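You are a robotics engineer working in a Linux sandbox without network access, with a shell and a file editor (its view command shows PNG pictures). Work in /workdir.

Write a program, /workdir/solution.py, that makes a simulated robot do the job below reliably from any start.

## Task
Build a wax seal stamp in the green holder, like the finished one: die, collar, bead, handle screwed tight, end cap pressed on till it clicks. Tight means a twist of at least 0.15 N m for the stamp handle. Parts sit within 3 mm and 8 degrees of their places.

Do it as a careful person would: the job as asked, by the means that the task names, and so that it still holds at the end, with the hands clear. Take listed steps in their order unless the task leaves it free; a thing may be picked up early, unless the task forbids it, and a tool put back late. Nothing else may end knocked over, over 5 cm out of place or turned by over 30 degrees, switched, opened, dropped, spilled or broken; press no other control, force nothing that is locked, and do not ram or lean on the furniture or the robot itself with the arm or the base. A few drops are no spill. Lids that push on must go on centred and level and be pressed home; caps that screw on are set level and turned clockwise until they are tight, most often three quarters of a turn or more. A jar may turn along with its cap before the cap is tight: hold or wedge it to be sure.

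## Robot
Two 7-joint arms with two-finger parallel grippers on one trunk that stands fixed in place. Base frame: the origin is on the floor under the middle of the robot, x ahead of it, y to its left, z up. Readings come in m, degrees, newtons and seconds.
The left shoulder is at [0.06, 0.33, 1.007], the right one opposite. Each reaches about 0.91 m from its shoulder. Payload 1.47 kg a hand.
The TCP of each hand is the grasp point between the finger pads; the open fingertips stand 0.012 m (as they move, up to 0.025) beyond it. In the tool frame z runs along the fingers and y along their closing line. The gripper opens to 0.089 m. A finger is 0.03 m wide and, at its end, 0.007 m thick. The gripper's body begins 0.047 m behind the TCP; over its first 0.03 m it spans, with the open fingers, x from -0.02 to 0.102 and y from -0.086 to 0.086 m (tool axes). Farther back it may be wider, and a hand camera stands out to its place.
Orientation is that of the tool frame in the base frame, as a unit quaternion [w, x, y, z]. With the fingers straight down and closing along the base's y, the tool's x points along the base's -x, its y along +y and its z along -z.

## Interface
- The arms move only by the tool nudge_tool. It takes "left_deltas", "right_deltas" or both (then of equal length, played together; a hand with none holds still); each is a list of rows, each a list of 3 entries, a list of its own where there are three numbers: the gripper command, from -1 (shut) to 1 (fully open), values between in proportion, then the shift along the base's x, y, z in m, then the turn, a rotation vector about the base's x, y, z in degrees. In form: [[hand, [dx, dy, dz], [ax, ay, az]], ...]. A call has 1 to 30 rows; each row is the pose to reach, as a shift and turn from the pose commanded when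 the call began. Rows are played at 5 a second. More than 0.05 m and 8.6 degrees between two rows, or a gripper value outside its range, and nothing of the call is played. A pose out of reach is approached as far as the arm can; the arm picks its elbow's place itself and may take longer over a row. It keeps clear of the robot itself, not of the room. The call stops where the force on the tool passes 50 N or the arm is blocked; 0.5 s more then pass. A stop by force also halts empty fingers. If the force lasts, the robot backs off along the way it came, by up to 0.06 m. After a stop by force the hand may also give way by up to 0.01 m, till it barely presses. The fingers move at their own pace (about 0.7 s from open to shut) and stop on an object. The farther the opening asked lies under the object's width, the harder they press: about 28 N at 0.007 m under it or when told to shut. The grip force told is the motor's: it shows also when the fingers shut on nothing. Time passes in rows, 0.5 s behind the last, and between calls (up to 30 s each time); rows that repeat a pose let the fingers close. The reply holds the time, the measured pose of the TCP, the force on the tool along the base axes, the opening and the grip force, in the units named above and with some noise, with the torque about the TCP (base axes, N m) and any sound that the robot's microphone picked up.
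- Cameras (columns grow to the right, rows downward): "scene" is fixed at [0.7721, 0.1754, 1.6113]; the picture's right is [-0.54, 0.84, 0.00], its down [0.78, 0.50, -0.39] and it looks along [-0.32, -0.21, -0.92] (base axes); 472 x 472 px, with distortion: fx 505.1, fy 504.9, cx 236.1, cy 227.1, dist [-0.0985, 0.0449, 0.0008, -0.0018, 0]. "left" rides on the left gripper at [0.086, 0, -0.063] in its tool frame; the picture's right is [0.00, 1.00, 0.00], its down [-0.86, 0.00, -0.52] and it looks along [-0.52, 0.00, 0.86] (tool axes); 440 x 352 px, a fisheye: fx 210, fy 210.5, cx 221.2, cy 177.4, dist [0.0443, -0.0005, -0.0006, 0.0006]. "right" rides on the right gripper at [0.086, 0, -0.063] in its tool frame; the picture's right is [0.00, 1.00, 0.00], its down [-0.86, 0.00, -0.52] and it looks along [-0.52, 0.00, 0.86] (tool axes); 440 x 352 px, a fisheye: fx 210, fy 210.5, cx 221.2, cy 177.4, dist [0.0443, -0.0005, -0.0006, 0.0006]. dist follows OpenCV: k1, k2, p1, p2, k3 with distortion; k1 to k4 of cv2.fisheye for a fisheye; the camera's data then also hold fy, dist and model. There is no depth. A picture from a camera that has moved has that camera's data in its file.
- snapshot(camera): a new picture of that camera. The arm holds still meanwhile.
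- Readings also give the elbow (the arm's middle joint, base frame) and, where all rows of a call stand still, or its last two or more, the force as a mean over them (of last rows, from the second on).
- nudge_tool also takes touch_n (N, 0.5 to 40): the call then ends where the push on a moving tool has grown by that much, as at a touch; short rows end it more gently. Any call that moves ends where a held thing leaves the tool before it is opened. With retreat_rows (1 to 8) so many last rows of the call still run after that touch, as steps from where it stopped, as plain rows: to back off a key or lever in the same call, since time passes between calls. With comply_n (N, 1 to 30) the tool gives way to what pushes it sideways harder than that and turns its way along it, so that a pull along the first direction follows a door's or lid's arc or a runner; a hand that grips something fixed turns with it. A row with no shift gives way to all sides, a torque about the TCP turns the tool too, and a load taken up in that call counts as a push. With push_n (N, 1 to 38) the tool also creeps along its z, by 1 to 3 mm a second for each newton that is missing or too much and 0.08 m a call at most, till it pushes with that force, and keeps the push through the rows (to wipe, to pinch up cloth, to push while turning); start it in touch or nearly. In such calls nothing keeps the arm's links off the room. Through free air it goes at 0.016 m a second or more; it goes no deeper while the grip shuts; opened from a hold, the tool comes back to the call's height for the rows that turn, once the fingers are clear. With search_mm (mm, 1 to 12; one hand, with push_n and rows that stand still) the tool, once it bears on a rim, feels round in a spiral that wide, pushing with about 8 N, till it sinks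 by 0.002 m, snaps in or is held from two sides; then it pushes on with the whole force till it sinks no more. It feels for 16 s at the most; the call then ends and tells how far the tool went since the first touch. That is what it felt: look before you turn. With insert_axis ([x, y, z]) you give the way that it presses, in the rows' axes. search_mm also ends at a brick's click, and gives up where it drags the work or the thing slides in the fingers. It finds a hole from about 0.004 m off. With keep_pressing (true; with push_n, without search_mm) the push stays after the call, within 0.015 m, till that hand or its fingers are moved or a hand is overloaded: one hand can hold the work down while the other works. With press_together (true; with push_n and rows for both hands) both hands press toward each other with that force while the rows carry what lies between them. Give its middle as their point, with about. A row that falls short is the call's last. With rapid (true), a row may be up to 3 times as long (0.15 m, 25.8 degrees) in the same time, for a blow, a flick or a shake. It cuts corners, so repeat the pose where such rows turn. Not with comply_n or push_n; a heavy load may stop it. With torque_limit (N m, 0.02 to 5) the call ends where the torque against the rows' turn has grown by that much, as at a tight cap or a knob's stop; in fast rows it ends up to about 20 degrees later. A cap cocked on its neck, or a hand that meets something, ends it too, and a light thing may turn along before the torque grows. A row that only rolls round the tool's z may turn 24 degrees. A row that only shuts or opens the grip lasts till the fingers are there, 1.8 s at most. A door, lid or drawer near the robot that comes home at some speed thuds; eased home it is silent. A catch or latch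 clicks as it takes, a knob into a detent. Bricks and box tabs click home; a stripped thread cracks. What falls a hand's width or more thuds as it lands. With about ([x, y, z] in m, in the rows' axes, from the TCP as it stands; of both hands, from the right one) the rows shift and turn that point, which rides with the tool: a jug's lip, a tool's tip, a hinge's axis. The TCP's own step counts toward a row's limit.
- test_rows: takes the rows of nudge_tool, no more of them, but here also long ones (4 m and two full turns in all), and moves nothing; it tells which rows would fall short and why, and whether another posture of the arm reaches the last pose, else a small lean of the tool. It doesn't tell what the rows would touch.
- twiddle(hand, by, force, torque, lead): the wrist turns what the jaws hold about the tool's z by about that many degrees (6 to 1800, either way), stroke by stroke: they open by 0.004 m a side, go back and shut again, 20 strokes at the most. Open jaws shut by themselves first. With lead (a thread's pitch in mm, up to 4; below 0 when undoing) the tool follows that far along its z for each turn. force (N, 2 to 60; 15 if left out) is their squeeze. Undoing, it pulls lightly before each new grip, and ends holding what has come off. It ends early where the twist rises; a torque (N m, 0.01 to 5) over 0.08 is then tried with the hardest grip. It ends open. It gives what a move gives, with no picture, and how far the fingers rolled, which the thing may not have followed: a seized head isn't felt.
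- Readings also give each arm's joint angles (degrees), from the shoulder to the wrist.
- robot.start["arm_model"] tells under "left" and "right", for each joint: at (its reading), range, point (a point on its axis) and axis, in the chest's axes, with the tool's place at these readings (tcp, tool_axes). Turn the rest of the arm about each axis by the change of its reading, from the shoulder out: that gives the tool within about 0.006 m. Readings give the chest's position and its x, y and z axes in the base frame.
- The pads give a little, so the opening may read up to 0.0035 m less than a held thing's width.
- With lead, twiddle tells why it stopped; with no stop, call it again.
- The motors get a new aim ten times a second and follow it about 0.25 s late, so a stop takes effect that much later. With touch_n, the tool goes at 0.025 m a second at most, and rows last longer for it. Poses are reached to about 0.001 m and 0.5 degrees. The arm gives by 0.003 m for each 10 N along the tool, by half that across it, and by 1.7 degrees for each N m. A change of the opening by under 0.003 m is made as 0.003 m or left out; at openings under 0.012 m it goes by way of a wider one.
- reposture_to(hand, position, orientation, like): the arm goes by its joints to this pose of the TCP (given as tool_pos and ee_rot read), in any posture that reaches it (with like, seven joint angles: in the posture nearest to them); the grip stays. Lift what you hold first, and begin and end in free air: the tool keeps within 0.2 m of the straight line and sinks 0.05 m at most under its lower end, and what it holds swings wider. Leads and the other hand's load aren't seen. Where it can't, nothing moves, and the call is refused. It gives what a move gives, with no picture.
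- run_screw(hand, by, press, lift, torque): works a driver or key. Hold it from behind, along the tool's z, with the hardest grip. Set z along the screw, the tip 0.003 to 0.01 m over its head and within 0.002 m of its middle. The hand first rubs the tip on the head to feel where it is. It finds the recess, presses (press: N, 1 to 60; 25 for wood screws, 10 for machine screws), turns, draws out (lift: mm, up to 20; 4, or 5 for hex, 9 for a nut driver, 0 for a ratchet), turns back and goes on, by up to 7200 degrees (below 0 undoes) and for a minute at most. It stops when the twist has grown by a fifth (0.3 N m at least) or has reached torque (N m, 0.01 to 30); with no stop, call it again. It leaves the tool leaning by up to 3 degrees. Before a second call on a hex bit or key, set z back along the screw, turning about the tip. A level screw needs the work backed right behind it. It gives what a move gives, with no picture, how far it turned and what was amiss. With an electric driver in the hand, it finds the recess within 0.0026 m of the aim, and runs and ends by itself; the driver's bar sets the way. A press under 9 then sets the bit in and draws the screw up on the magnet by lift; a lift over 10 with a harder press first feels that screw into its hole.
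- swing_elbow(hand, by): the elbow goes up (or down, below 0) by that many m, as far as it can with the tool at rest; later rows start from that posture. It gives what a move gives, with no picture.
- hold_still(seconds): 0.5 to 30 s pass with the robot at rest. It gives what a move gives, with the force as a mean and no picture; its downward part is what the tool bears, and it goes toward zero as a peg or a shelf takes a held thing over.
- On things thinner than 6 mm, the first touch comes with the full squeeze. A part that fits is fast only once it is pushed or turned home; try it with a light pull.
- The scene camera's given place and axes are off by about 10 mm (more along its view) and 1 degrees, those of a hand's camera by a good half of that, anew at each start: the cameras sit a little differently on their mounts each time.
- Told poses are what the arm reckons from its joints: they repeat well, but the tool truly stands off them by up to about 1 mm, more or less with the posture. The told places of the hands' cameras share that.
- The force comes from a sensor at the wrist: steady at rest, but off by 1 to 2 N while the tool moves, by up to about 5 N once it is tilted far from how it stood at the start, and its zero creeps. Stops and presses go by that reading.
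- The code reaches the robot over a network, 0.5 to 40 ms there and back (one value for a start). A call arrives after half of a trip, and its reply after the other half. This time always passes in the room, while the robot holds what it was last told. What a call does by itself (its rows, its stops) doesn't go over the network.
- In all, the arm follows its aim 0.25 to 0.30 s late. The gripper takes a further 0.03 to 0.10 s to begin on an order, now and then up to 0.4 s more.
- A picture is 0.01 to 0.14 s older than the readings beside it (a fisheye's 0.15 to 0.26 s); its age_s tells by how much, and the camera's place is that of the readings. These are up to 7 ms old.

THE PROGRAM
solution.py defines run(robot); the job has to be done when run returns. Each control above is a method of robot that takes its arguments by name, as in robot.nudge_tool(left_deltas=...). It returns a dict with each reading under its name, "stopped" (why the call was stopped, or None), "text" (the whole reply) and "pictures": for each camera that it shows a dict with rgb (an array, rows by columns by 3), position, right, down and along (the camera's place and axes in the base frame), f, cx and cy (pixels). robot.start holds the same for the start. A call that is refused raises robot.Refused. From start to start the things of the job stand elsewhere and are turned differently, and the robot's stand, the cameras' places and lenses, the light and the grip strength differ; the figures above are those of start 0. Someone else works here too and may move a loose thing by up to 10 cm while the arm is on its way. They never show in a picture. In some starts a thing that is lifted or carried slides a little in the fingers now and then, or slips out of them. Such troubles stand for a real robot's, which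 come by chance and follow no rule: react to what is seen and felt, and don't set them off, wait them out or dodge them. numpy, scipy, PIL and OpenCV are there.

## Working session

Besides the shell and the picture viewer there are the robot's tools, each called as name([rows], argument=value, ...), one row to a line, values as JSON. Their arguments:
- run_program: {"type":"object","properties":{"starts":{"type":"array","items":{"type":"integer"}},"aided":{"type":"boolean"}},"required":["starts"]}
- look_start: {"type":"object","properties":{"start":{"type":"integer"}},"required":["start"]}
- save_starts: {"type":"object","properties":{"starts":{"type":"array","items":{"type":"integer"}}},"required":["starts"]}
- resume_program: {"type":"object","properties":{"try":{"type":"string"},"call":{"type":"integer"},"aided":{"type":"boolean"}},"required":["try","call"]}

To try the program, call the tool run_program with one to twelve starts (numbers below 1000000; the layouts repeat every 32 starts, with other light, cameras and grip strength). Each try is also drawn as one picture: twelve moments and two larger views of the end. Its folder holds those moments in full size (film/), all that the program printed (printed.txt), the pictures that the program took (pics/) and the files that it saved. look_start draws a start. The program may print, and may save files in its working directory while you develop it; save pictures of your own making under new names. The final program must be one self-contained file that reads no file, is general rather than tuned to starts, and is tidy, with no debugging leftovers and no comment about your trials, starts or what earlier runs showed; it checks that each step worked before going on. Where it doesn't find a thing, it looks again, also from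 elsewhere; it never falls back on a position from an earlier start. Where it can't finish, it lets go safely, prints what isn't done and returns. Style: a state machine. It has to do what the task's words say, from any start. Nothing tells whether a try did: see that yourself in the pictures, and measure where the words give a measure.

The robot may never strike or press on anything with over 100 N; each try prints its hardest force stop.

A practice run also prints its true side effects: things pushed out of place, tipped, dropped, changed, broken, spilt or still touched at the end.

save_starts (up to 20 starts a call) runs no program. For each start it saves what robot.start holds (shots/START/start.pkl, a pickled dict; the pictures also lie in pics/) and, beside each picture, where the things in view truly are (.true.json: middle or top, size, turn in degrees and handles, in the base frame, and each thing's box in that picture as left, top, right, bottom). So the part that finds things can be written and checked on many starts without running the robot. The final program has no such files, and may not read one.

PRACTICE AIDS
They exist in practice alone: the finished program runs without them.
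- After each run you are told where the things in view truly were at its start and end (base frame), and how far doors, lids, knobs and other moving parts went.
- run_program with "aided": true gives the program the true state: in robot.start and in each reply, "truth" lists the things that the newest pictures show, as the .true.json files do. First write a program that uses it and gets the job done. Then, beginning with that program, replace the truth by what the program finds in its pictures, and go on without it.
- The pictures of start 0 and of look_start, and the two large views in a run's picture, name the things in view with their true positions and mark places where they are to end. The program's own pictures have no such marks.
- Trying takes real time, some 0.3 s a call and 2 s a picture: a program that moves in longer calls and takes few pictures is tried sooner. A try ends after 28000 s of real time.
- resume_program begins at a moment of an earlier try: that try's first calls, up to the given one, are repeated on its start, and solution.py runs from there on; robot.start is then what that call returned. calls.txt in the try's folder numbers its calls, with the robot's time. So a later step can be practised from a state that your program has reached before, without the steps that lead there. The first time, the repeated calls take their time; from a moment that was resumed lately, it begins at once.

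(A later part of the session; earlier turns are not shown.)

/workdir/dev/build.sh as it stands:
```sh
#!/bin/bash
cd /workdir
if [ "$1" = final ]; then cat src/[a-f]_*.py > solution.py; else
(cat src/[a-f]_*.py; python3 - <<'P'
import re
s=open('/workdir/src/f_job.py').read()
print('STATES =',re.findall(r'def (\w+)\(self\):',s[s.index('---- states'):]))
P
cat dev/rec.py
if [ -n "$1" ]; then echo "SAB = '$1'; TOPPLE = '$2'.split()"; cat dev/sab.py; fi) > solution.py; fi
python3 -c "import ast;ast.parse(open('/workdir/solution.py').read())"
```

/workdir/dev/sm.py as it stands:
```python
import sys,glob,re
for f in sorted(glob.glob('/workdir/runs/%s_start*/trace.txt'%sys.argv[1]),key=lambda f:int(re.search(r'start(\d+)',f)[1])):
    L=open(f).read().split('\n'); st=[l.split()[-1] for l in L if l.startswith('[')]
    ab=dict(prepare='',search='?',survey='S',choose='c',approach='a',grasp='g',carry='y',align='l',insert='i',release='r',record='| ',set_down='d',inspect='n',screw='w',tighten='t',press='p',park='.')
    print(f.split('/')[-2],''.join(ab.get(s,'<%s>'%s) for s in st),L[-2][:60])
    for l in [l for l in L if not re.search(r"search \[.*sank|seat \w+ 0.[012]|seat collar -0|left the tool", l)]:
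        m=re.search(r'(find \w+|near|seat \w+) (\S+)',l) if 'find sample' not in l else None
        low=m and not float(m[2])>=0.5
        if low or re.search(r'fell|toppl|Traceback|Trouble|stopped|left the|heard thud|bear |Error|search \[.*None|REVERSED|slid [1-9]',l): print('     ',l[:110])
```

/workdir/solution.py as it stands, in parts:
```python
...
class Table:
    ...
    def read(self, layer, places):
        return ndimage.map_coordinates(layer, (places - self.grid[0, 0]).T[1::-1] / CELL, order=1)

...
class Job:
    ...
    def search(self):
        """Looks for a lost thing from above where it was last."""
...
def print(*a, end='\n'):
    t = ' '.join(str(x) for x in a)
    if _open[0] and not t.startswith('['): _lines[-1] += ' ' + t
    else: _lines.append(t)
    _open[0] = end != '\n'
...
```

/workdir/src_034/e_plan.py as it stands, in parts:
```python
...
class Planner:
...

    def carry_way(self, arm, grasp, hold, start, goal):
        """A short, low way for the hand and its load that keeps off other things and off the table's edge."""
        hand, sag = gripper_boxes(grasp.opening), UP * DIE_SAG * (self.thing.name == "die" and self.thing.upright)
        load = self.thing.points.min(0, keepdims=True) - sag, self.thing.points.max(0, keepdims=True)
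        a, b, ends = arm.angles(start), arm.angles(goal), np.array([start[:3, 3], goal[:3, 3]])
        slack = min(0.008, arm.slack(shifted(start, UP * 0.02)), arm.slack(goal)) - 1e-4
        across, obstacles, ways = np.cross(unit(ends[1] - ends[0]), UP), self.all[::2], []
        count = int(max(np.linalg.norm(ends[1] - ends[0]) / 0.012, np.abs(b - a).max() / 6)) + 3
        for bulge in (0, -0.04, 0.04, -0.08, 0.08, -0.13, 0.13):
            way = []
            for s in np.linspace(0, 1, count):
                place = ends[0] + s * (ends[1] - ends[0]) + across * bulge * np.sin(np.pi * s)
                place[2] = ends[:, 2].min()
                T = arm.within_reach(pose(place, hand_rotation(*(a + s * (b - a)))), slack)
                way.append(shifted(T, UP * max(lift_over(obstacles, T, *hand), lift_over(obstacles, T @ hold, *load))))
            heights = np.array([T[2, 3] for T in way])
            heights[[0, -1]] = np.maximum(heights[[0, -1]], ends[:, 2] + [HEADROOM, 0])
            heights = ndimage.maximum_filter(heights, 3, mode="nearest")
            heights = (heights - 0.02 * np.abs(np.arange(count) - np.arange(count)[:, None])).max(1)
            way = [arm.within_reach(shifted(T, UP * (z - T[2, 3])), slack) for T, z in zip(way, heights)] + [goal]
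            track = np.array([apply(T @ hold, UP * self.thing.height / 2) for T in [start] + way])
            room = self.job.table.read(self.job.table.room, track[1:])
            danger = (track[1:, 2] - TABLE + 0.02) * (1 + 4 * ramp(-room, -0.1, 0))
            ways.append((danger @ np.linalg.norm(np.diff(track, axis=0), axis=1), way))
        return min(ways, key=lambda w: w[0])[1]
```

run_program(starts=[192,193,197,198,199,200,201,202,203,204,205,206], aided=true)

```text
start 192: the program ran to its end; ended at 433 s after 128 calls; force stops 0; side effects: none; picture: runs/036_start192/film.png
truly, at the start (base frame, m): die holder middle [0.574, 0.085, 0.773], turned 12.0 degrees; square bee die middle [0.618, 0.201, 0.784], turned 67.0 degrees; stamp collar middle [0.669, 0.158, 0.766], turned 174.0 degrees; porcelain bead middle [0.755, -0.029, 0.766], turned 69.0 degrees; stamp handle middle [0.584, -0.114, 0.775], turned -77.0 degrees; brass end cap middle [0.74, 0.114, 0.766], turned -140.0 degrees; finished seal stamp middle [0.69, -0.165, 0.811], turned -100.0 degrees
truly, at the end (base frame, m): die holder middle [0.574, 0.085, 0.773], turned 11.0 degrees; square bee die middle [0.575, 0.085, 0.806], turned 12.0 degrees; porcelain bead middle [0.575, 0.085, 0.813], turned 85.0 degrees; stamp handle middle [0.575, 0.085, 0.849], turned -136.0 degrees; brass end cap middle [0.575, 0.085, 0.878], turned -149.0 degrees; finished seal stamp middle [0.69, -0.165, 0.811], turned -100.0 degrees
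truly, parts that move: top check of the blue pad turns from 0 (shut) to 170 (open) degrees: -0 at the start, -0 to -0 on the way, -0 at the end; top check of the purple pad turns from 0 (shut) to 170 (open) degrees: -0 at the start, -0 to -0 on the way, -0 at the end; black album cover turns from 0 (shut) to 178 (open) degrees: -0 at the start, -0 to -0 on the way, -0 at the end
The stamp is built.

start 193: the program ran to its end; ended at 492 s after 145 calls; force stops 0; side effects: none; picture: runs/036_start193/film.png
truly, at the start (base frame, m): die holder middle [0.691, -0.096, 0.773], turned 67.0 degrees; square bee die middle [0.69, -0.186, 0.784], turned -4.0 degrees; stamp collar middle [0.735, 0.062, 0.766], turned 43.0 degrees; porcelain bead middle [0.61, 0.177, 0.766], turned 165.0 degrees; stamp handle middle [0.621, -0.249, 0.775], turned 140.0 degrees; brass end cap middle [0.678, 0.033, 0.766], turned -95.0 degrees; finished seal stamp middle [0.69, -0.265, 0.811], turned -100.0 degrees
truly, at the end (base frame, m): die holder middle [0.691, -0.096, 0.773], turned 66.0 degrees; square bee die middle [0.691, -0.096, 0.806], turned -23.0 degrees; stamp collar middle [0.69, -0.096, 0.801], turned 34.0 degrees; porcelain bead middle [0.691, -0.096, 0.813], turned 144.0 degrees; stamp handle middle [0.691, -0.096, 0.849], turned 142.0 degrees; brass end cap middle [0.691, -0.096, 0.878], turned -104.0 degrees; finished seal stamp middle [0.69, -0.265, 0.811], turned -100.0 degrees
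truly, parts that move: red diamond book cover turns from 0 (shut) to 178 (open) degrees: -0 at the start, -0 to -0 on the way, -0 at the end; top check of the blue pad turns from 0 (shut) to 170 (open) degrees: -0 at the start, -0 to -0 on the way, -0 at the end; top check of the purple pad turns from 0 (shut) to 170 (open) degrees: -0 at the start, -0 to -0 on the way, -0 at the end
The stamp is built.

start 197: the program ran to its end; ended at 464 s after 129 calls; force stops 0; side effects: none; picture: runs/036_start197/film.png
truly, at the start (base frame, m): die holder middle [0.668, -0.024, 0.773], turned 69.0 degrees; square bee die middle [0.647, 0.084, 0.784], turned -77.0 degrees; stamp collar middle [0.611, -0.14, 0.766], turned 47.0 degrees; porcelain bead middle [0.616, 0.153, 0.766], turned -175.0 degrees; stamp handle middle [0.68, -0.13, 0.775], turned -54.0 degrees; brass end cap middle [0.686, 0.134, 0.766], turned -66.0 degrees; finished seal stamp middle [0.69, -0.215, 0.811], turned -100.0 degrees
truly, at the end (base frame, m): die holder middle [0.668, -0.024, 0.773], turned 69.0 degrees; square bee die middle [0.668, -0.024, 0.806], turned -110.0 degrees; porcelain bead middle [0.668, -0.024, 0.813], turned 174.0 degrees; stamp handle middle [0.668, -0.024, 0.849], turned -147.0 degrees; brass end cap middle [0.668, -0.024, 0.878], turned -79.0 degrees; finished seal stamp middle [0.69, -0.215, 0.811], turned -100.0 degrees
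truly, parts that move: top check of the blue pad turns from 0 (shut) to 170 (open) degrees: -0 at the start, -0 to -0 on the way, -0 at the end; top check of the purple pad turns from 0 (shut) to 170 (open) degrees: -0 at the start, -0 to -0 on the way, -0 at the end
The stamp is built.

start 198: the program ran to its end; ended at 443 s after 129 calls; force stops 0; side effects: none; picture: runs/036_start198/film.png
truly, at the start (base frame, m): die holder middle [0.626, 0.067, 0.773], turned -92.0 degrees; square bee die middle [0.645, -0.047, 0.784], turned 155.0 degrees; stamp collar middle [0.706, 0.121, 0.766], turned 93.0 degrees; porcelain bead middle [0.745, -0.223, 0.766], turned -170.0 degrees; stamp handle middle [0.611, -0.199, 0.775], turned 169.0 degrees; brass end cap middle [0.723, -0.082, 0.766], turned -34.0 degrees
truly, at the end (base frame, m): die holder middle [0.626, 0.067, 0.773], turned -93.0 degrees; square bee die middle [0.626, 0.068, 0.806], turned 177.0 degrees; stamp collar middle [0.626, 0.067, 0.801], turned 55.0 degrees; porcelain bead middle [0.626, 0.067, 0.813], turned -133.0 degrees; stamp handle middle [0.626, 0.068, 0.849], turned -176.0 degrees; brass end cap middle [0.626, 0.068, 0.878], turned -21.0 degrees; finished seal stamp middle [0.69, -0.315, 0.811], turned -100.0 degrees
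truly, parts that move: red diamond book cover turns from 0 (shut) to 178 (open) degrees: -0 at the start, -0 to -0 on the way, -0 at the end
The stamp is built.

start 199: the program ran to its end; ended at 470 s after 138 calls; force stops 0; side effects: none; picture: runs/036_start199/film.png
truly, at the start (base frame, m): die holder middle [0.715, 0.124, 0.773], turned -71.0 degrees; square bee die middle [0.619, 0.118, 0.784], turned 156.0 degrees; stamp collar middle [0.544, 0.068, 0.766], turned -30.0 degrees; porcelain bead middle [0.543, 0.015, 0.766], turned -117.0 degrees; stamp handle middle [0.771, 0.003, 0.775], turned 107.0 degrees; brass end cap middle [0.63, 0.234, 0.766], turned -129.0 degrees; finished seal stamp middle [0.69, -0.015, 0.811], turned -100.0 degrees
truly, at the end (base frame, m): die holder middle [0.715, 0.124, 0.773], turned -71.0 degrees; square bee die middle [0.716, 0.124, 0.806], turned -160.0 degrees; stamp collar middle [0.716, 0.123, 0.801], turned 27.0 degrees; porcelain bead middle [0.716, 0.123, 0.813], turned -100.0 degrees; stamp handle middle [0.716, 0.124, 0.849], turned 101.0 degrees; brass end cap middle [0.716, 0.124, 0.878], turned -137.0 degrees
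truly, parts that move: top check of the blue pad turns from 0 (shut) to 170 (open) degrees: -0 at the start, -0 to -0 on the way, -0 at the end; black album cover turns from 0 (shut) to 178 (open) degrees: -0 at the start, -0 to -0 on the way, -0 at the end; top check of the purple pad turns from 0 (shut) to 170 (open) degrees: -0 at the start, -0 to -0 on the way, -0 at the end
The stamp is built.

start 200: the program ran to its end; ended at 476 s after 141 calls; force stops 0; side effects: none; picture: runs/036_start200/film.png
truly, at the start (base frame, m): die holder middle [0.648, -0.08, 0.773], turned 76.0 degrees; square bee die middle [0.601, 0.033, 0.784], turned -2.0 degrees; stamp collar middle [0.573, -0.232, 0.766], turned 131.0 degrees; porcelain bead middle [0.692, 0.069, 0.766], turned -43.0 degrees; stamp handle middle [0.533, 0.031, 0.775], turned 4.0 degrees; brass end cap middle [0.622, 0.11, 0.766], turned -50.0 degrees; finished seal stamp middle [0.69, -0.165, 0.811], turned -100.0 degrees
truly, at the end (base frame, m): die holder middle [0.648, -0.08, 0.773], turned 76.0 degrees; square bee die middle [0.648, -0.08, 0.806], turned -15.0 degrees; stamp collar middle [0.649, -0.08, 0.801], turned 128.0 degrees; porcelain bead middle [0.649, -0.08, 0.813], turned -54.0 degrees; stamp handle middle [0.648, -0.08, 0.849], turned 47.0 degrees; brass end cap middle [0.648, -0.08, 0.878], turned -61.0 degrees; finished seal stamp middle [0.69, -0.165, 0.811], turned -100.0 degrees
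truly, parts that move: top check of the blue pad turns from 0 (shut) to 170 (open) degrees: -0 at the start, -0 to -0 on the way, -0 at the end; top check of the purple pad turns from 0 (shut) to 170 (open) degrees: -0 at the start, -0 to -0 on the way, -0 at the end; black album cover turns from 0 (shut) to 178 (open) degrees: -0 at the start, -0 to -0 on the way, -0 at the end
The stamp is built.

start 201: the program ran to its end; ended at 477 s after 144 calls; force stops 0; side effects: none; picture: runs/036_start201/film.png
truly, at the start (base frame, m): die holder middle [0.648, -0.117, 0.773], turned 92.0 degrees; square bee die middle [0.572, -0.009, 0.784], turned -53.0 degrees; stamp collar middle [0.574, 0.13, 0.766], turned 20.0 degrees; porcelain bead middle [0.767, -0.135, 0.766], turned 79.0 degrees; stamp handle middle [0.706, 0.075, 0.775], turned -78.0 degrees; brass end cap middle [0.583, -0.245, 0.766], turned -67.0 degrees; finished seal stamp middle [0.69, -0.215, 0.811], turned -100.0 degrees
truly, at the end (base frame, m): die holder middle [0.647, -0.118, 0.773], turned 91.0 degrees; square bee die middle [0.647, -0.118, 0.806], turned -88.0 degrees; stamp collar middle [0.647, -0.118, 0.801], turned -3.0 degrees; porcelain bead middle [0.646, -0.118, 0.813], turned 84.0 degrees; stamp handle middle [0.647, -0.118, 0.849], turned 30.0 degrees; brass end cap middle [0.647, -0.118, 0.878], turned -1.0 degrees; finished seal stamp middle [0.69, -0.215, 0.811], turned -100.0 degrees
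truly, parts that move: top check of the blue pad turns from 0 (shut) to 170 (open) degrees: -0 at the start, -0 to -0 on the way, -0 at the end; top check of the purple pad turns from 0 (shut) to 170 (open) degrees: -0 at the start, -0 to -0 on the way, -0 at the end; black album cover turns from 0 (shut) to 178 (open) degrees: -0 at the start, -0 to -0 on the way, -0 at the end
The stamp is built.

start 202: the program ran to its end; ended at 514 s after 156 calls; force stops 0; side effects: none; picture: runs/036_start202/film.png
truly, at the start (base frame, m): die holder middle [0.685, -0.019, 0.773], turned 92.0 degrees; square bee die middle [0.566, -0.054, 0.784], turned 51.0 degrees; stamp collar middle [0.56, -0.142, 0.766], turned -173.0 degrees; porcelain bead middle [0.552, -0.285, 0.766], turned -169.0 degrees; stamp handle middle [0.756, -0.136, 0.775], turned -74.0 degrees; brass end cap middle [0.688, -0.183, 0.766], turned 177.0 degrees; finished seal stamp middle [0.69, -0.265, 0.811], turned -100.0 degrees
truly, at the end (base frame, m): die holder middle [0.685, -0.019, 0.773], turned 91.0 degrees; square bee die middle [0.685, -0.019, 0.806], turned 90.0 degrees; stamp collar middle [0.686, -0.018, 0.801], turned -176.0 degrees; porcelain bead middle [0.686, -0.018, 0.813], turned -104.0 degrees; stamp handle middle [0.685, -0.019, 0.849], turned 104.0 degrees; brass end cap middle [0.685, -0.019, 0.878], turned -116.0 degrees; finished seal stamp middle [0.69, -0.265, 0.811], turned -100.0 degrees
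truly, parts that move: red diamond book cover turns from 0 (shut) to 178 (open) degrees: -0 at the start, -0 to -0 on the way, -0 at the end; top check of the blue pad turns from 0 (shut) to 170 (open) degrees: -0 at the start, -0 to -0 on the way, -0 at the end; top check of the purple pad turns from 0 (shut) to 170 (open) degrees: -0 at the start, -0 to -0 on the way, -0 at the end; black album cover turns from 0 (shut) to 178 (open) degrees: -0 at the start, -0 to -0 on the way, -0 at the end
The stamp is built.

start 203: the program ran to its end; ended at 417 s after 119 calls; force stops 0; side effects: none; picture: runs/036_start203/film.png
truly, at the start (base frame, m): die holder middle [0.662, -0.096, 0.773], turned -155.0 degrees; square bee die middle [0.562, -0.007, 0.784], turned 83.0 degrees; stamp collar middle [0.548, 0.083, 0.766], turned -30.0 degrees; porcelain bead middle [0.572, -0.188, 0.766], turned 19.0 degrees; stamp handle middle [0.685, -0.204, 0.775], turned 91.0 degrees; brass end cap middle [0.519, -0.142, 0.766], turned -65.0 degrees; finished seal stamp middle [0.64, -0.315, 0.811], turned -100.0 degrees
truly, at the end (base frame, m): die holder middle [0.662, -0.096, 0.773], turned -155.0 degrees; square bee die middle [0.662, -0.096, 0.806], turned 115.0 degrees; stamp collar middle [0.662, -0.095, 0.801], turned -49.0 degrees; porcelain bead middle [0.661, -0.095, 0.813], turned 37.0 degrees; stamp handle middle [0.662, -0.096, 0.849], turned 124.0 degrees; brass end cap middle [0.662, -0.096, 0.878], turned -81.0 degrees; finished seal stamp middle [0.64, -0.315, 0.811], turned -100.0 degrees
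truly, parts that move: red diamond book cover turns from 0 (shut) to 178 (open) degrees: -0 at the start, -0 to -0 on the way, -0 at the end
The stamp is built.

start 204: the program ran to its end; ended at 428 s after 122 calls; force stops 0; side effects: none; picture: runs/036_start204/film.png
truly, at the start (base frame, m): die holder middle [0.626, -0.1, 0.773], turned 52.0 degrees; square bee die middle [0.73, 0.051, 0.784], turned -131.0 degrees; stamp collar middle [0.658, 0.064, 0.766], turned 29.0 degrees; porcelain bead middle [0.588, 0.217, 0.766], turned 89.0 degrees; stamp handle middle [0.57, 0.124, 0.775], turned 87.0 degrees; brass end cap middle [0.593, -0.002, 0.766], turned -95.0 degrees; finished seal stamp middle [0.64, -0.215, 0.811], turned -100.0 degrees
truly, at the end (base frame, m): die holder middle [0.626, -0.1, 0.773], turned 51.0 degrees; square bee die middle [0.626, -0.1, 0.806], turned -129.0 degrees; stamp collar middle [0.627, -0.1, 0.801], turned 17.0 degrees; porcelain bead middle [0.626, -0.099, 0.813], turned 65.0 degrees; stamp handle middle [0.626, -0.1, 0.849], turned 117.0 degrees; brass end cap middle [0.626, -0.1, 0.878], turned -168.0 degrees; finished seal stamp middle [0.64, -0.215, 0.811], turned -100.0 degrees
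truly, parts that move: red diamond book cover turns from 0 (shut) to 178 (open) degrees: -0 at the start, -0 to -0 on the way, -0 at the end; top check of the blue pad turns from 0 (shut) to 170 (open) degrees: -0 at the start, -0 to -0 on the way, -0 at the end; top check of the purple pad turns from 0 (shut) to 170 (open) degrees: -0 at the start, -0 to -0 on the way, -0 at the end
The stamp is built.

start 205: the program ran to its end; ended at 463 s after 130 calls; force stops 0; side effects: none; picture: runs/036_start205/film.png
truly, at the start (base frame, m): die holder middle [0.687, 0.004, 0.773], turned 149.0 degrees; square bee die middle [0.527, -0.162, 0.784], turned 65.0 degrees; stamp collar middle [0.589, -0.107, 0.766], turned -141.0 degrees; porcelain bead middle [0.713, 0.138, 0.766], turned -131.0 degrees; stamp handle middle [0.571, 0.012, 0.775], turned -87.0 degrees; brass end cap middle [0.536, 0.138, 0.766], turned 149.0 degrees; finished seal stamp middle [0.64, -0.165, 0.811], turned -100.0 degrees
truly, at the end (base frame, m): die holder middle [0.687, 0.004, 0.773], turned 147.0 degrees; square bee die middle [0.687, 0.004, 0.806], turned 57.0 degrees; porcelain bead middle [0.687, 0.004, 0.813], turned -144.0 degrees; stamp handle middle [0.687, 0.004, 0.849], turned -167.0 degrees; brass end cap middle [0.687, 0.004, 0.878], turned 142.0 degrees; finished seal stamp middle [0.64, -0.165, 0.811], turned -100.0 degrees
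truly, parts that move: top check of the blue pad turns from 0 (shut) to 170 (open) degrees: -0 at the start, -0 to -0 on the way, -0 at the end; top check of the purple pad turns from 0 (shut) to 170 (open) degrees: -0 at the start, -0 to -0 on the way, -0 at the end; black album cover turns from 0 (shut) to 178 (open) degrees: -0 at the start, -0 to -0 on the way, -0 at the end
The stamp is built.

start 206: the program ran to its end; ended at 480 s after 140 calls; force stops 0; side effects: none; picture: runs/036_start206/film.png
truly, at the start (base frame, m): die holder middle [0.654, 0.148, 0.773], turned -167.0 degrees; square bee die middle [0.572, -0.257, 0.784], turned 138.0 degrees; stamp collar middle [0.733, -0.091, 0.766], turned -26.0 degrees; porcelain bead middle [0.563, 0.042, 0.766], turned -105.0 degrees; stamp handle middle [0.599, -0.057, 0.775], turned 53.0 degrees; brass end cap middle [0.73, 0.051, 0.766], turned 118.0 degrees; finished seal stamp middle [0.69, -0.215, 0.811], turned -100.0 degrees
truly, at the end (base frame, m): die holder middle [0.653, 0.148, 0.773], turned -169.0 degrees; square bee die middle [0.653, 0.148, 0.806], turned -168.0 degrees; porcelain bead middle [0.653, 0.148, 0.813], turned -94.0 degrees; stamp handle middle [0.653, 0.148, 0.849], turned 106.0 degrees; brass end cap middle [0.653, 0.148, 0.878], turned 123.0 degrees; finished seal stamp middle [0.69, -0.215, 0.811], turned -100.0 degrees
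truly, parts that move: top check of the blue pad turns from 0 (shut) to 170 (open) degrees: -0 at the start, -0 to -0 on the way, -0 at the end; top check of the purple pad turns from 0 (shut) to 170 (open) degrees: -0 at the start, -0 to -0 on the way, -0 at the end; black album cover turns from 0 (shut) to 178 (open) degrees: -0 at the start, -0 to -0 on the way, -0 at the end
The stamp is built.
```

```bash
cd /workdir; python3 dev/sm.py 036 | grep -v "search rest"
```

```text
036_start192 Scagylir| cagylir| cagylir| cagydncagyliwtr| cagylipr| . The stamp is built.
036_start193 Scagylir| cagylir| cagylir| cagydncagydncagyliwtr| cagylipr| . The stamp is built.
036_start197 Scagylir| cagylir| cagylir| cagydncagyliwtr| cagylipr| . The stamp is built.
036_start198 Scagylir| cagylir| cagylir| cagydncagyliwtr| cagylipr| . The stamp is built.
036_start199 Scagylir| cagylir| cagylir| cagydncagydncagyliwtr| cagylipr| . The stamp is built.
036_start200 Scagylir| cagylir| cagylir| cagydncagyliwtr| ca?ncagylipr| . The stamp is built.
         near 0.0 [0. 0.] 
036_start201 Scagylir| cagylir| cagylir| cagydncagyliwtr| cagy?ncagylipr| . The stamp is built.
      The cap left the fingers.
036_start202 Scagylir| cagy?ncagylir| cagylir| cagydncagydncagyliwtr| cagylipr| . The stamp is built.
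      The collar left the fingers.
036_start203 Scagylir| cagylir| cagylir| cagydncagyliwtr| cagylipr| . The stamp is built.
         hold [0.   0.54] slid 3.8 0.1 [0.77]
036_start204 Scagylir| cagylir| cagylir| cagydncagyliwtr| cagylipr| . The stamp is built.
036_start205 Scagylir| cagylir| cagylir| cagydncagyliwtr| cagylipr| . The stamp is built.
036_start206 Sca?ncagylir| cagylir| cagylir| cagydncagyliwtr| cagylipr| . The stamp is built.
         near 0.0 [0. 0.] 
```

View /workdir/runs/036_start205/film.png

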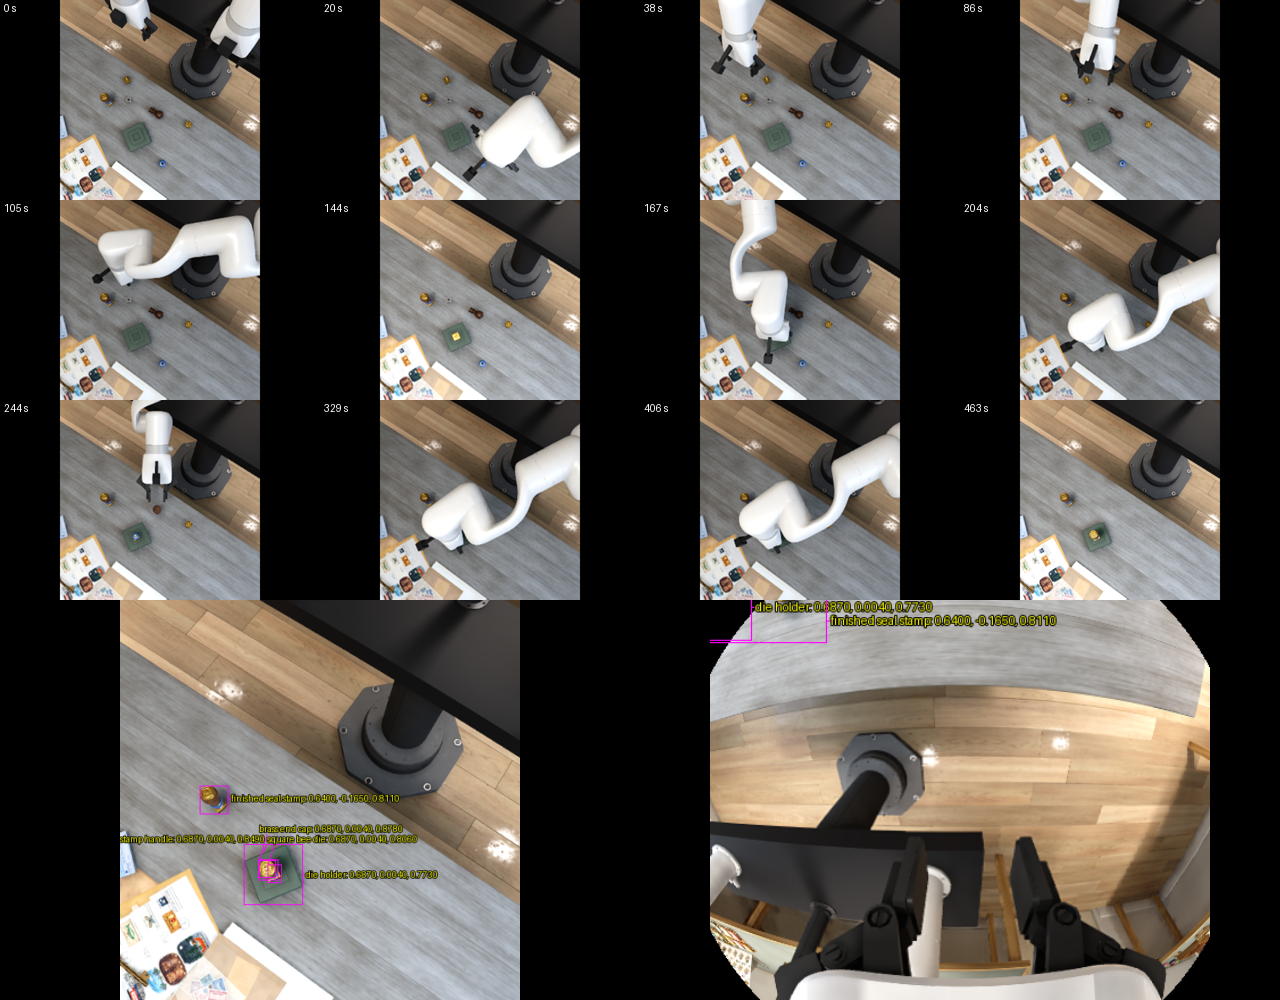

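run_program(starts=[207,208,209,210,211,212,213,214,215,216,217,218], aided=true)

```text
start 207: the program ran to its end; ended at 467 s after 142 calls; force stops 0; side effects: none; picture: runs/037_start207/film.png
truly, at the start (base frame, m): die holder middle [0.605, -0.119, 0.773], turned 79.0 degrees; square bee die middle [0.652, 0.161, 0.784], turned 153.0 degrees; stamp collar middle [0.726, 0.139, 0.766], turned 54.0 degrees; porcelain bead middle [0.649, 0.059, 0.766], turned -169.0 degrees; stamp handle middle [0.722, 0.043, 0.775], turned 54.0 degrees; brass end cap middle [0.756, -0.131, 0.766], turned -92.0 degrees; finished seal stamp middle [0.69, -0.115, 0.811], turned -100.0 degrees
truly, at the end (base frame, m): die holder middle [0.605, -0.119, 0.773], turned 79.0 degrees; square bee die middle [0.605, -0.118, 0.806], turned 168.0 degrees; stamp collar middle [0.606, -0.118, 0.801], turned 27.0 degrees; porcelain bead middle [0.606, -0.118, 0.813], turned -167.0 degrees; stamp handle middle [0.605, -0.118, 0.849], turned 83.0 degrees; brass end cap middle [0.605, -0.118, 0.878], turned -80.0 degrees
truly, parts that move: black album cover turns from 0 (shut) to 178 (open) degrees: -0 at the start, -0 to -0 on the way, -0 at the end; top check of the blue pad turns from 0 (shut) to 170 (open) degrees: -0 at the start, -0 to -0 on the way, -0 at the end; top check of the purple pad turns from 0 (shut) to 170 (open) degrees: -0 at the start, -0 to -0 on the way, -0 at the end
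The stamp is built.

start 208: the program ran to its end; ended at 484 s after 142 calls; force stops 0; side effects: none; picture: runs/037_start208/film.png
truly, at the start (base frame, m): die holder middle [0.657, 0.206, 0.773], turned -34.0 degrees; square bee die middle [0.627, -0.091, 0.784], turned -152.0 degrees; stamp collar middle [0.687, -0.15, 0.766], turned 45.0 degrees; porcelain bead middle [0.659, 0.051, 0.766], turned 25.0 degrees; stamp handle middle [0.608, -0.266, 0.775], turned -179.0 degrees; brass end cap middle [0.552, -0.005, 0.766], turned 177.0 degrees; finished seal stamp middle [0.69, -0.215, 0.811], turned -100.0 degrees
truly, at the end (base frame, m): die holder middle [0.657, 0.206, 0.773], turned -34.0 degrees; square bee die middle [0.657, 0.206, 0.806], turned -123.0 degrees; stamp collar middle [0.657, 0.206, 0.801], turned 85.0 degrees; porcelain bead middle [0.658, 0.206, 0.813], turned 37.0 degrees; stamp handle middle [0.657, 0.206, 0.849], turned -177.0 degrees; brass end cap middle [0.657, 0.206, 0.878], turned -161.0 degrees; finished seal stamp middle [0.69, -0.215, 0.811], turned -100.0 degrees
truly, parts that move: top check of the blue pad turns from 0 (shut) to 170 (open) degrees: -0 at the start, -0 to -0 on the way, -0 at the end; top check of the purple pad turns from 0 (shut) to 170 (open) degrees: -0 at the start, -0 to -0 on the way, -0 at the end; red diamond book cover turns from 0 (shut) to 178 (open) degrees: -0 at the start, -0 to -0 on the way, -0 at the end; black album cover turns from 0 (shut) to 178 (open) degrees: -0 at the start, -0 to -0 on the way, -0 at the end
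The stamp is built.

start 209: the program ran to its end; ended at 433 s after 125 calls; force stops 0; side effects: none; picture: runs/037_start209/film.png
truly, at the start (base frame, m): die holder middle [0.622, -0.002, 0.773], turned 32.0 degrees; square bee die middle [0.608, -0.141, 0.784], turned 32.0 degrees; stamp collar middle [0.725, -0.113, 0.766], turned 49.0 degrees; porcelain bead middle [0.584, -0.223, 0.766], turned -148.0 degrees; stamp handle middle [0.541, 0.11, 0.775], turned 101.0 degrees; brass end cap middle [0.599, 0.117, 0.766], turned -127.0 degrees; finished seal stamp middle [0.64, -0.215, 0.811], turned -100.0 degrees
truly, at the end (base frame, m): die holder middle [0.622, -0.002, 0.773], turned 31.0 degrees; square bee die middle [0.623, -0.002, 0.806], turned 122.0 degrees; stamp collar middle [0.623, -0.002, 0.801], turned 60.0 degrees; porcelain bead middle [0.623, -0.002, 0.813], turned -131.0 degrees; stamp handle middle [0.623, -0.002, 0.849], turned 126.0 degrees; brass end cap middle [0.623, -0.002, 0.878], turned -136.0 degrees; finished seal stamp middle [0.64, -0.215, 0.811], turned -100.0 degrees
truly, parts that move: red diamond book cover turns from 0 (shut) to 178 (open) degrees: -0 at the start, -0 to -0 on the way, -0 at the end; top check of the blue pad turns from 0 (shut) to 170 (open) degrees: -0 at the start, -0 to -0 on the way, -0 at the end; top check of the purple pad turns from 0 (shut) to 170 (open) degrees: -0 at the start, -0 to -0 on the way, -0 at the end; black album cover turns from 0 (shut) to 178 (open) degrees: -0 at the start, -0 to -0 on the way, -0 at the end
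The stamp is built.

start 210: the program ran to its end; ended at 409 s after 119 calls; force stops 0; side effects: none; picture: runs/037_start210/film.png
truly, at the start (base frame, m): die holder middle [0.691, -0.032, 0.773], turned -137.0 degrees; square bee die middle [0.562, -0.003, 0.784], turned 3.0 degrees; stamp collar middle [0.561, 0.084, 0.766], turned -35.0 degrees; porcelain bead middle [0.63, -0.261, 0.766], turned -65.0 degrees; stamp handle middle [0.651, -0.157, 0.775], turned 57.0 degrees; brass end cap middle [0.569, -0.163, 0.766], turned -36.0 degrees; finished seal stamp middle [0.69, -0.315, 0.811], turned -100.0 degrees
truly, at the end (base frame, m): die holder middle [0.691, -0.032, 0.773], turned -137.0 degrees; square bee die middle [0.691, -0.031, 0.806], turned -47.0 degrees; stamp collar middle [0.691, -0.031, 0.801], turned -42.0 degrees; porcelain bead middle [0.692, -0.031, 0.813], turned -48.0 degrees; stamp handle middle [0.691, -0.031, 0.849], turned 92.0 degrees; brass end cap middle [0.691, -0.031, 0.878], turned -31.0 degrees; finished seal stamp middle [0.69, -0.315, 0.811], turned -100.0 degrees
truly, parts that move: red diamond book cover turns from 0 (shut) to 178 (open) degrees: -0 at the start, -0 to -0 on the way, -0 at the end; top check of the blue pad turns from 0 (shut) to 170 (open) degrees: -0 at the start, -0 to -0 on the way, -0 at the end; top check of the purple pad turns from 0 (shut) to 170 (open) degrees: -0 at the start, -0 to -0 on the way, -0 at the end
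The stamp is built.

start 211: the program ran to its end; ended at 482 s after 142 calls; force stops 0; side effects: none; picture: runs/037_start211/film.png
truly, at the start (base frame, m): die holder middle [0.565, 0.115, 0.773], turned -88.0 degrees; square bee die middle [0.55, -0.014, 0.784], turned -136.0 degrees; stamp collar middle [0.609, 0.235, 0.766], turned 44.0 degrees; porcelain bead middle [0.513, -0.081, 0.766], turned 150.0 degrees; stamp handle middle [0.671, 0.028, 0.775], turned 77.0 degrees; brass end cap middle [0.662, 0.121, 0.766], turned 119.0 degrees; finished seal stamp middle [0.64, -0.115, 0.811], turned -100.0 degrees
truly, at the end (base frame, m): die holder middle [0.565, 0.115, 0.773], turned -89.0 degrees; square bee die middle [0.565, 0.115, 0.806], turned -88.0 degrees; stamp collar middle [0.566, 0.115, 0.801], turned 32.0 degrees; porcelain bead middle [0.566, 0.116, 0.813], turned 171.0 degrees; stamp handle middle [0.565, 0.115, 0.849], turned 25.0 degrees; brass end cap middle [0.565, 0.115, 0.878], turned 100.0 degrees; finished seal stamp middle [0.64, -0.115, 0.811], turned -100.0 degrees
truly, parts that move: top check of the blue pad turns from 0 (shut) to 170 (open) degrees: -0 at the start, -0 to -0 on the way, -0 at the end; black album cover turns from 0 (shut) to 178 (open) degrees: -0 at the start, -0 to -0 on the way, -0 at the end; top check of the purple pad turns from 0 (shut) to 170 (open) degrees: -0 at the start, -0 to -0 on the way, -0 at the end
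The stamp is built.

start 212: the program ran to its end; ended at 439 s after 124 calls; force stops 0; side effects: none; picture: runs/037_start212/film.png
truly, at the start (base frame, m): die holder middle [0.676, 0.07, 0.773], turned -165.0 degrees; square bee die middle [0.568, 0.111, 0.784], turned 158.0 degrees; stamp collar middle [0.607, -0.09, 0.766], turned 68.0 degrees; porcelain bead middle [0.693, -0.077, 0.766], turned -59.0 degrees; stamp handle middle [0.64, 0.19, 0.775], turned -173.0 degrees; brass end cap middle [0.683, -0.153, 0.766], turned -142.0 degrees; finished seal stamp middle [0.69, -0.215, 0.811], turned -100.0 degrees
truly, at the end (base frame, m): die holder middle [0.676, 0.07, 0.773], turned -165.0 degrees; square bee die middle [0.677, 0.07, 0.806], turned -165.0 degrees; porcelain bead middle [0.677, 0.07, 0.813], turned -45.0 degrees; stamp handle middle [0.677, 0.07, 0.849], turned 145.0 degrees; brass end cap middle [0.676, 0.07, 0.878], turned -126.0 degrees; finished seal stamp middle [0.69, -0.215, 0.811], turned -100.0 degrees
truly, parts that move: top check of the blue pad turns from 0 (shut) to 170 (open) degrees: -0 at the start, -0 to -0 on the way, -0 at the end; top check of the purple pad turns from 0 (shut) to 170 (open) degrees: -0 at the start, -0 to -0 on the way, -0 at the end; red diamond book cover turns from 0 (shut) to 178 (open) degrees: -0 at the start, -0 to -0 on the way, -0 at the end
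The stamp is built.

start 213: the program ran to its end; ended at 480 s after 144 calls; force stops 0; side effects: none; picture: runs/037_start213/film.png
truly, at the start (base frame, m): die holder middle [0.6, -0.06, 0.773], turned 77.0 degrees; square bee die middle [0.705, -0.091, 0.784], turned -167.0 degrees; stamp collar middle [0.559, -0.178, 0.766], turned -138.0 degrees; porcelain bead middle [0.62, 0.149, 0.766], turned -148.0 degrees; stamp handle middle [0.754, -0.017, 0.775], turned -74.0 degrees; brass end cap middle [0.614, 0.063, 0.766], turned -98.0 degrees; finished seal stamp middle [0.69, -0.165, 0.811], turned -100.0 degrees
truly, at the end (base frame, m): die holder middle [0.599, -0.061, 0.773], turned 76.0 degrees; square bee die middle [0.599, -0.061, 0.806], turned 168.0 degrees; stamp collar middle [0.6, -0.061, 0.801], turned -131.0 degrees; porcelain bead middle [0.6, -0.061, 0.813], turned -166.0 degrees; stamp handle middle [0.599, -0.061, 0.849], turned 29.0 degrees; brass end cap middle [0.599, -0.061, 0.878], turned -108.0 degrees; finished seal stamp middle [0.69, -0.165, 0.811], turned -100.0 degrees
truly, parts that move: top check of the blue pad turns from 0 (shut) to 170 (open) degrees: -0 at the start, -0 to -0 on the way, -0 at the end; top check of the purple pad turns from 0 (shut) to 170 (open) degrees: -0 at the start, -0 to -0 on the way, -0 at the end; black album cover turns from 0 (shut) to 178 (open) degrees: -0 at the start, -0 to -0 on the way, -0 at the end
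The stamp is built.

start 214: the program ran to its end; ended at 471 s after 141 calls; force stops 0; side effects: none; picture: runs/037_start214/film.png
truly, at the start (base frame, m): die holder middle [0.696, -0.076, 0.773], turned -67.0 degrees; square bee die middle [0.633, 0.028, 0.784], turned 135.0 degrees; stamp collar middle [0.573, -0.049, 0.766], turned -135.0 degrees; porcelain bead middle [0.741, -0.224, 0.766], turned -78.0 degrees; stamp handle middle [0.674, 0.137, 0.775], turned 20.0 degrees; brass end cap middle [0.573, -0.098, 0.766], turned 169.0 degrees; finished seal stamp middle [0.69, -0.215, 0.811], turned -100.0 degrees
truly, at the end (base frame, m): die holder middle [0.696, -0.076, 0.773], turned -67.0 degrees; square bee die middle [0.696, -0.075, 0.806], turned 114.0 degrees; stamp collar middle [0.696, -0.075, 0.801], turned 160.0 degrees; porcelain bead middle [0.696, -0.076, 0.813], turned -49.0 degrees; stamp handle middle [0.696, -0.075, 0.849], turned 96.0 degrees; brass end cap middle [0.696, -0.075, 0.878], turned 150.0 degrees; finished seal stamp middle [0.69, -0.215, 0.811], turned -100.0 degrees
truly, parts that move: top check of the blue pad turns from 0 (shut) to 170 (open) degrees: -0 at the start, -0 to -0 on the way, -0 at the end; top check of the purple pad turns from 0 (shut) to 170 (open) degrees: -0 at the start, -0 to -0 on the way, -0 at the end
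The stamp is built.

start 215: the program ran to its end; ended at 475 s after 146 calls; force stops 0; side effects: none; picture: runs/037_start215/film.png
truly, at the start (base frame, m): die holder middle [0.632, 0.098, 0.773], turned 119.0 degrees; square bee die middle [0.727, 0.191, 0.784], turned 32.0 degrees; stamp collar middle [0.598, -0.074, 0.766], turned -163.0 degrees; porcelain bead middle [0.669, -0.05, 0.766], turned 54.0 degrees; stamp handle middle [0.764, -0.08, 0.775], turned 30.0 degrees; brass end cap middle [0.606, 0.19, 0.766], turned -97.0 degrees; finished seal stamp middle [0.69, -0.115, 0.811], turned -100.0 degrees
truly, at the end (base frame, m): die holder middle [0.632, 0.098, 0.773], turned 119.0 degrees; square bee die middle [0.633, 0.098, 0.806], turned 30.0 degrees; stamp collar middle [0.633, 0.098, 0.801], turned -117.0 degrees; porcelain bead middle [0.633, 0.098, 0.813], turned 64.0 degrees; stamp handle middle [0.633, 0.098, 0.849], turned -154.0 degrees; brass end cap middle [0.633, 0.098, 0.878], turned -90.0 degrees
truly, parts that move: black album cover turns from 0 (shut) to 178 (open) degrees: -0 at the start, -0 to -0 on the way, -0 at the end; top check of the blue pad turns from 0 (shut) to 170 (open) degrees: -0 at the start, -0 to -0 on the way, -0 at the end; top check of the purple pad turns from 0 (shut) to 170 (open) degrees: -0 at the start, -0 to -0 on the way, -0 at the end
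The stamp is built.

start 216: the program ran to its end; ended at 419 s after 119 calls; force stops 0; side effects: none; picture: runs/037_start216/film.png
truly, at the start (base frame, m): die holder middle [0.593, -0.033, 0.773], turned 86.0 degrees; square bee die middle [0.605, -0.168, 0.784], turned -6.0 degrees; stamp collar middle [0.599, 0.045, 0.766], turned -50.0 degrees; porcelain bead middle [0.539, -0.222, 0.766], turned -166.0 degrees; stamp handle middle [0.715, -0.097, 0.775], turned 73.0 degrees; brass end cap middle [0.492, 0.062, 0.766], turned 124.0 degrees; finished seal stamp middle [0.64, -0.265, 0.811], turned -100.0 degrees
truly, at the end (base frame, m): die holder middle [0.593, -0.033, 0.773], turned 86.0 degrees; square bee die middle [0.593, -0.033, 0.806], turned -4.0 degrees; stamp collar middle [0.594, -0.033, 0.801], turned -99.0 degrees; porcelain bead middle [0.594, -0.033, 0.813], turned -149.0 degrees; stamp handle middle [0.593, -0.033, 0.849], turned -77.0 degrees; brass end cap middle [0.593, -0.033, 0.878], turned 110.0 degrees; finished seal stamp middle [0.64, -0.265, 0.811], turned -100.0 degrees
truly, parts that move: red diamond book cover turns from 0 (shut) to 178 (open) degrees: -0 at the start, -0 to -0 on the way, -0 at the end; top check of the blue pad turns from 0 (shut) to 170 (open) degrees: -0 at the start, -0 to -0 on the way, -0 at the end; top check of the purple pad turns from 0 (shut) to 170 (open) degrees: -0 at the start, -0 to -0 on the way, -0 at the end
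The stamp is built.

start 217: the program ran to its end; ended at 497 s after 146 calls; force stops 0; side effects: none; picture: runs/037_start217/film.png
truly, at the start (base frame, m): die holder middle [0.581, -0.016, 0.773], turned 153.0 degrees; square bee die middle [0.681, 0.2, 0.784], turned -10.0 degrees; stamp collar middle [0.613, 0.182, 0.766], turned -107.0 degrees; porcelain bead middle [0.717, -0.03, 0.766], turned 151.0 degrees; stamp handle middle [0.719, 0.134, 0.775], turned 128.0 degrees; brass end cap middle [0.607, 0.11, 0.766], turned 33.0 degrees; finished seal stamp middle [0.64, -0.165, 0.811], turned -100.0 degrees
truly, at the end (base frame, m): die holder middle [0.581, -0.016, 0.773], turned 151.0 degrees; square bee die middle [0.581, -0.016, 0.806], turned -27.0 degrees; stamp collar middle [0.582, -0.017, 0.801], turned -126.0 degrees; porcelain bead middle [0.581, -0.016, 0.813], turned 158.0 degrees; stamp handle middle [0.581, -0.016, 0.849], turned 110.0 degrees; brass end cap middle [0.581, -0.016, 0.878], turned 22.0 degrees; finished seal stamp middle [0.64, -0.165, 0.811], turned -100.0 degrees
truly, parts that move: top check of the blue pad turns from 0 (shut) to 170 (open) degrees: -0 at the start, -0 to -0 on the way, -0 at the end; top check of the purple pad turns from 0 (shut) to 170 (open) degrees: -0 at the start, -0 to -0 on the way, -0 at the end; black album cover turns from 0 (shut) to 178 (open) degrees: -0 at the start, -0 to -0 on the way, -0 at the end
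The stamp is built.

start 218: the program ran to its end; ended at 494 s after 143 calls; force stops 0; side effects: none; picture: runs/037_start218/film.png
truly, at the start (base frame, m): die holder middle [0.547, -0.186, 0.773], turned 116.0 degrees; square bee die middle [0.602, -0.011, 0.784], turned -6.0 degrees; stamp collar middle [0.67, -0.053, 0.766], turned 18.0 degrees; porcelain bead middle [0.624, 0.084, 0.766], turned -22.0 degrees; stamp handle middle [0.725, -0.074, 0.775], turned 113.0 degrees; brass end cap middle [0.61, 0.232, 0.766], turned -72.0 degrees; finished seal stamp middle [0.64, -0.215, 0.811], turned -100.0 degrees
truly, at the end (base frame, m): die holder middle [0.547, -0.186, 0.773], turned 115.0 degrees; square bee die middle [0.547, -0.186, 0.806], turned -64.0 degrees; stamp collar middle [0.546, -0.186, 0.801], turned 22.0 degrees; porcelain bead middle [0.546, -0.186, 0.813], turned -41.0 degrees; stamp handle middle [0.547, -0.186, 0.849], turned 142.0 degrees; brass end cap middle [0.547, -0.186, 0.878], turned -99.0 degrees; finished seal stamp middle [0.64, -0.215, 0.811], turned -100.0 degrees
truly, parts that move: red diamond book cover turns from 0 (shut) to 178 (open) degrees: -0 at the start, -0 to -0 on the way, -0 at the end; top check of the blue pad turns from 0 (shut) to 170 (open) degrees: -0 at the start, -0 to -0 on the way, -0 at the end; top check of the purple pad turns from 0 (shut) to 170 (open) degrees: -0 at the start, -0 to -0 on the way, -0 at the end
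The stamp is built.
```

```bash
cd /workdir; python3 dev/sm.py 037 | grep -v "search rest"
```

```text
037_start207 Scagylir| cagy?ncagylir| cagylir| cagydncagyliwtr| cagylipr| . The stamp is built.
      The collar left the fingers.
037_start208 Scagylir| cagylir| cagylir| cagydncagydncagyliwtr| cagylipr| . The stamp is built.
         find handle 0.49 *[ 0.605 -0.268  0.774]L
037_start209 Scagylir| cagylir| cagylir| cagydncagyliwtr| cagylipr| . The stamp is built.
037_start210 Scagylir| cagylir| cagylir| cagydncagyliwtr| cagylipr| . The stamp is built.
037_start211 Scagylir| cagylir| cagylir| cagydncagydncagyliwtr| cagylipr| . The stamp is built.
037_start212 Scagylir| cagylir| cagylir| cagydncagyliwtr| cagylipr| . The stamp is built.
037_start213 Scagylir| cagy?ncagylir| cagylir| cagydncagyliwtr| cagylipr| . The stamp is built.
      The collar left the fingers.
037_start214 Sca?ncagylir| cagylir| cagylir| cagydncagyliwtr| cagylipr| . The stamp is built.
         near 0.0 [0. 0.] 
037_start215 Scagylir| cagylir| cagylir| cagydncagydncagyliwtr| cagylipr| . The stamp is built.
037_start216 Scagylir| cagylir| cagylir| cagydncagyliwtr| cagylipr| . The stamp is built.
037_start217 Scagylir| cagylir| cagylir| cagydncagydncagyliwtr| cagylipr| . The stamp is built.
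037_start218 Scagylir| cagylir| cagylir| cacagydncagyliwtr| cagy?ncagylipr| . The stamp is built.
      The cap left the fingers.
         hold [0.   0.05] slid 3.5 0.0 [0.9]
```

```bash
cd /workdir; dev/build.sh final; python3 -m pyflakes solution.py 2>&1 | head; python3 - <<'E'
import ast,re,collections
s=open('/workdir/solution.py').read(); t=ast.parse(s)
defs=set()
for n in ast.walk(t):
    if isinstance(n,(ast.FunctionDef,ast.ClassDef)): defs.add(n.name)
    if isinstance(n,ast.Name) and isinstance(n.ctx,ast.Store): defs.add(n.id)
    if isinstance(n,ast.Attribute) and isinstance(n.ctx,ast.Store): defs.add(n.attr)
    if isinstance(n,ast.alias): defs.add(n.asname or n.name)
loads=collections.Counter()
for n in ast.walk(t):
    if isinstance(n,ast.Name) and isinstance(n.ctx,ast.Load): loads[n.id]+=1
    if isinstance(n,ast.Attribute) and isinstance(n.ctx,ast.Load): loads[n.attr]+=1
print('unused:',[d for d in defs if not loads[d]])
# unused args / locals per function
for f in ast.walk(t):
    if isinstance(f,ast.FunctionDef):
        used={n.id for n in ast.walk(f) if isinstance(n,ast.Name) and isinstance(n.ctx,ast.Load)}
        st={n.id for n in ast.walk(f) if isinstance(n,ast.Name) and isinstance(n.ctx,ast.Store)}|{a.arg for a in f.args.args}
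        u=st-used-{'_','self'}
        if u: print(f.name,u)
# shadowing of module-level names
top={n.name for n in t.body if isinstance(n,(ast.FunctionDef,ast.ClassDef))}
for f in ast.walk(t):
    if isinstance(f,ast.FunctionDef):
        st={n.id for n in ast.walk(f) if isinstance(n,ast.Name) and isinstance(n.ctx,ast.Store)}|{a.arg for a in f.args.args}
        if st&top: print('shadow',f.name,st&top)
print(max(map(len,s.split('\n'))),len(s.split('\n')),len(s))
print([l for l in s.split('\n') if re.search(r'truth|open\(|pickle|print\(',l)])
E
```

```text
python3.13: No module named pyflakes
unused: ['_', '__init__']
shadow carry_way {'track'}
120 1534 75919
['                print("Trouble:", trouble)', '        print("Not done: " + ", ".join(left) if left else "The stamp is built.")', '        print("The", self.part.name, "left the fingers.")']
```

```bash
cd /workdir; python3 - <<'E'
f='src/e_plan.py'; s=open(f).read()
a=s.index('    def carry_way'); s=s[:a]+s[a:].replace('track','trail'); open(f,'w').write(s)
E
tail -6 src/e_plan.py; dev/build.sh final; md5sum solution.py
```

```text
            way = [arm.within_reach(shifted(T, UP * (z - T[2, 3])), slack) for T, z in zip(way, heights)] + [goal]
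            trail = np.array([apply(T @ hold, UP * self.thing.height / 2) for T in [start] + way])
            room = self.job.table.read(self.job.table.room, trail[1:])
            danger = (trail[1:, 2] - TABLE + 0.02) * (1 + 4 * ramp(-room, -0.1, 0))
            ways.append((danger @ np.linalg.norm(np.diff(trail, axis=0), axis=1), way))
        return min(ways, key=lambda w: w[0])[1]
ac1a2eefd98d3bd79f32411f49d17821  solution.py
```

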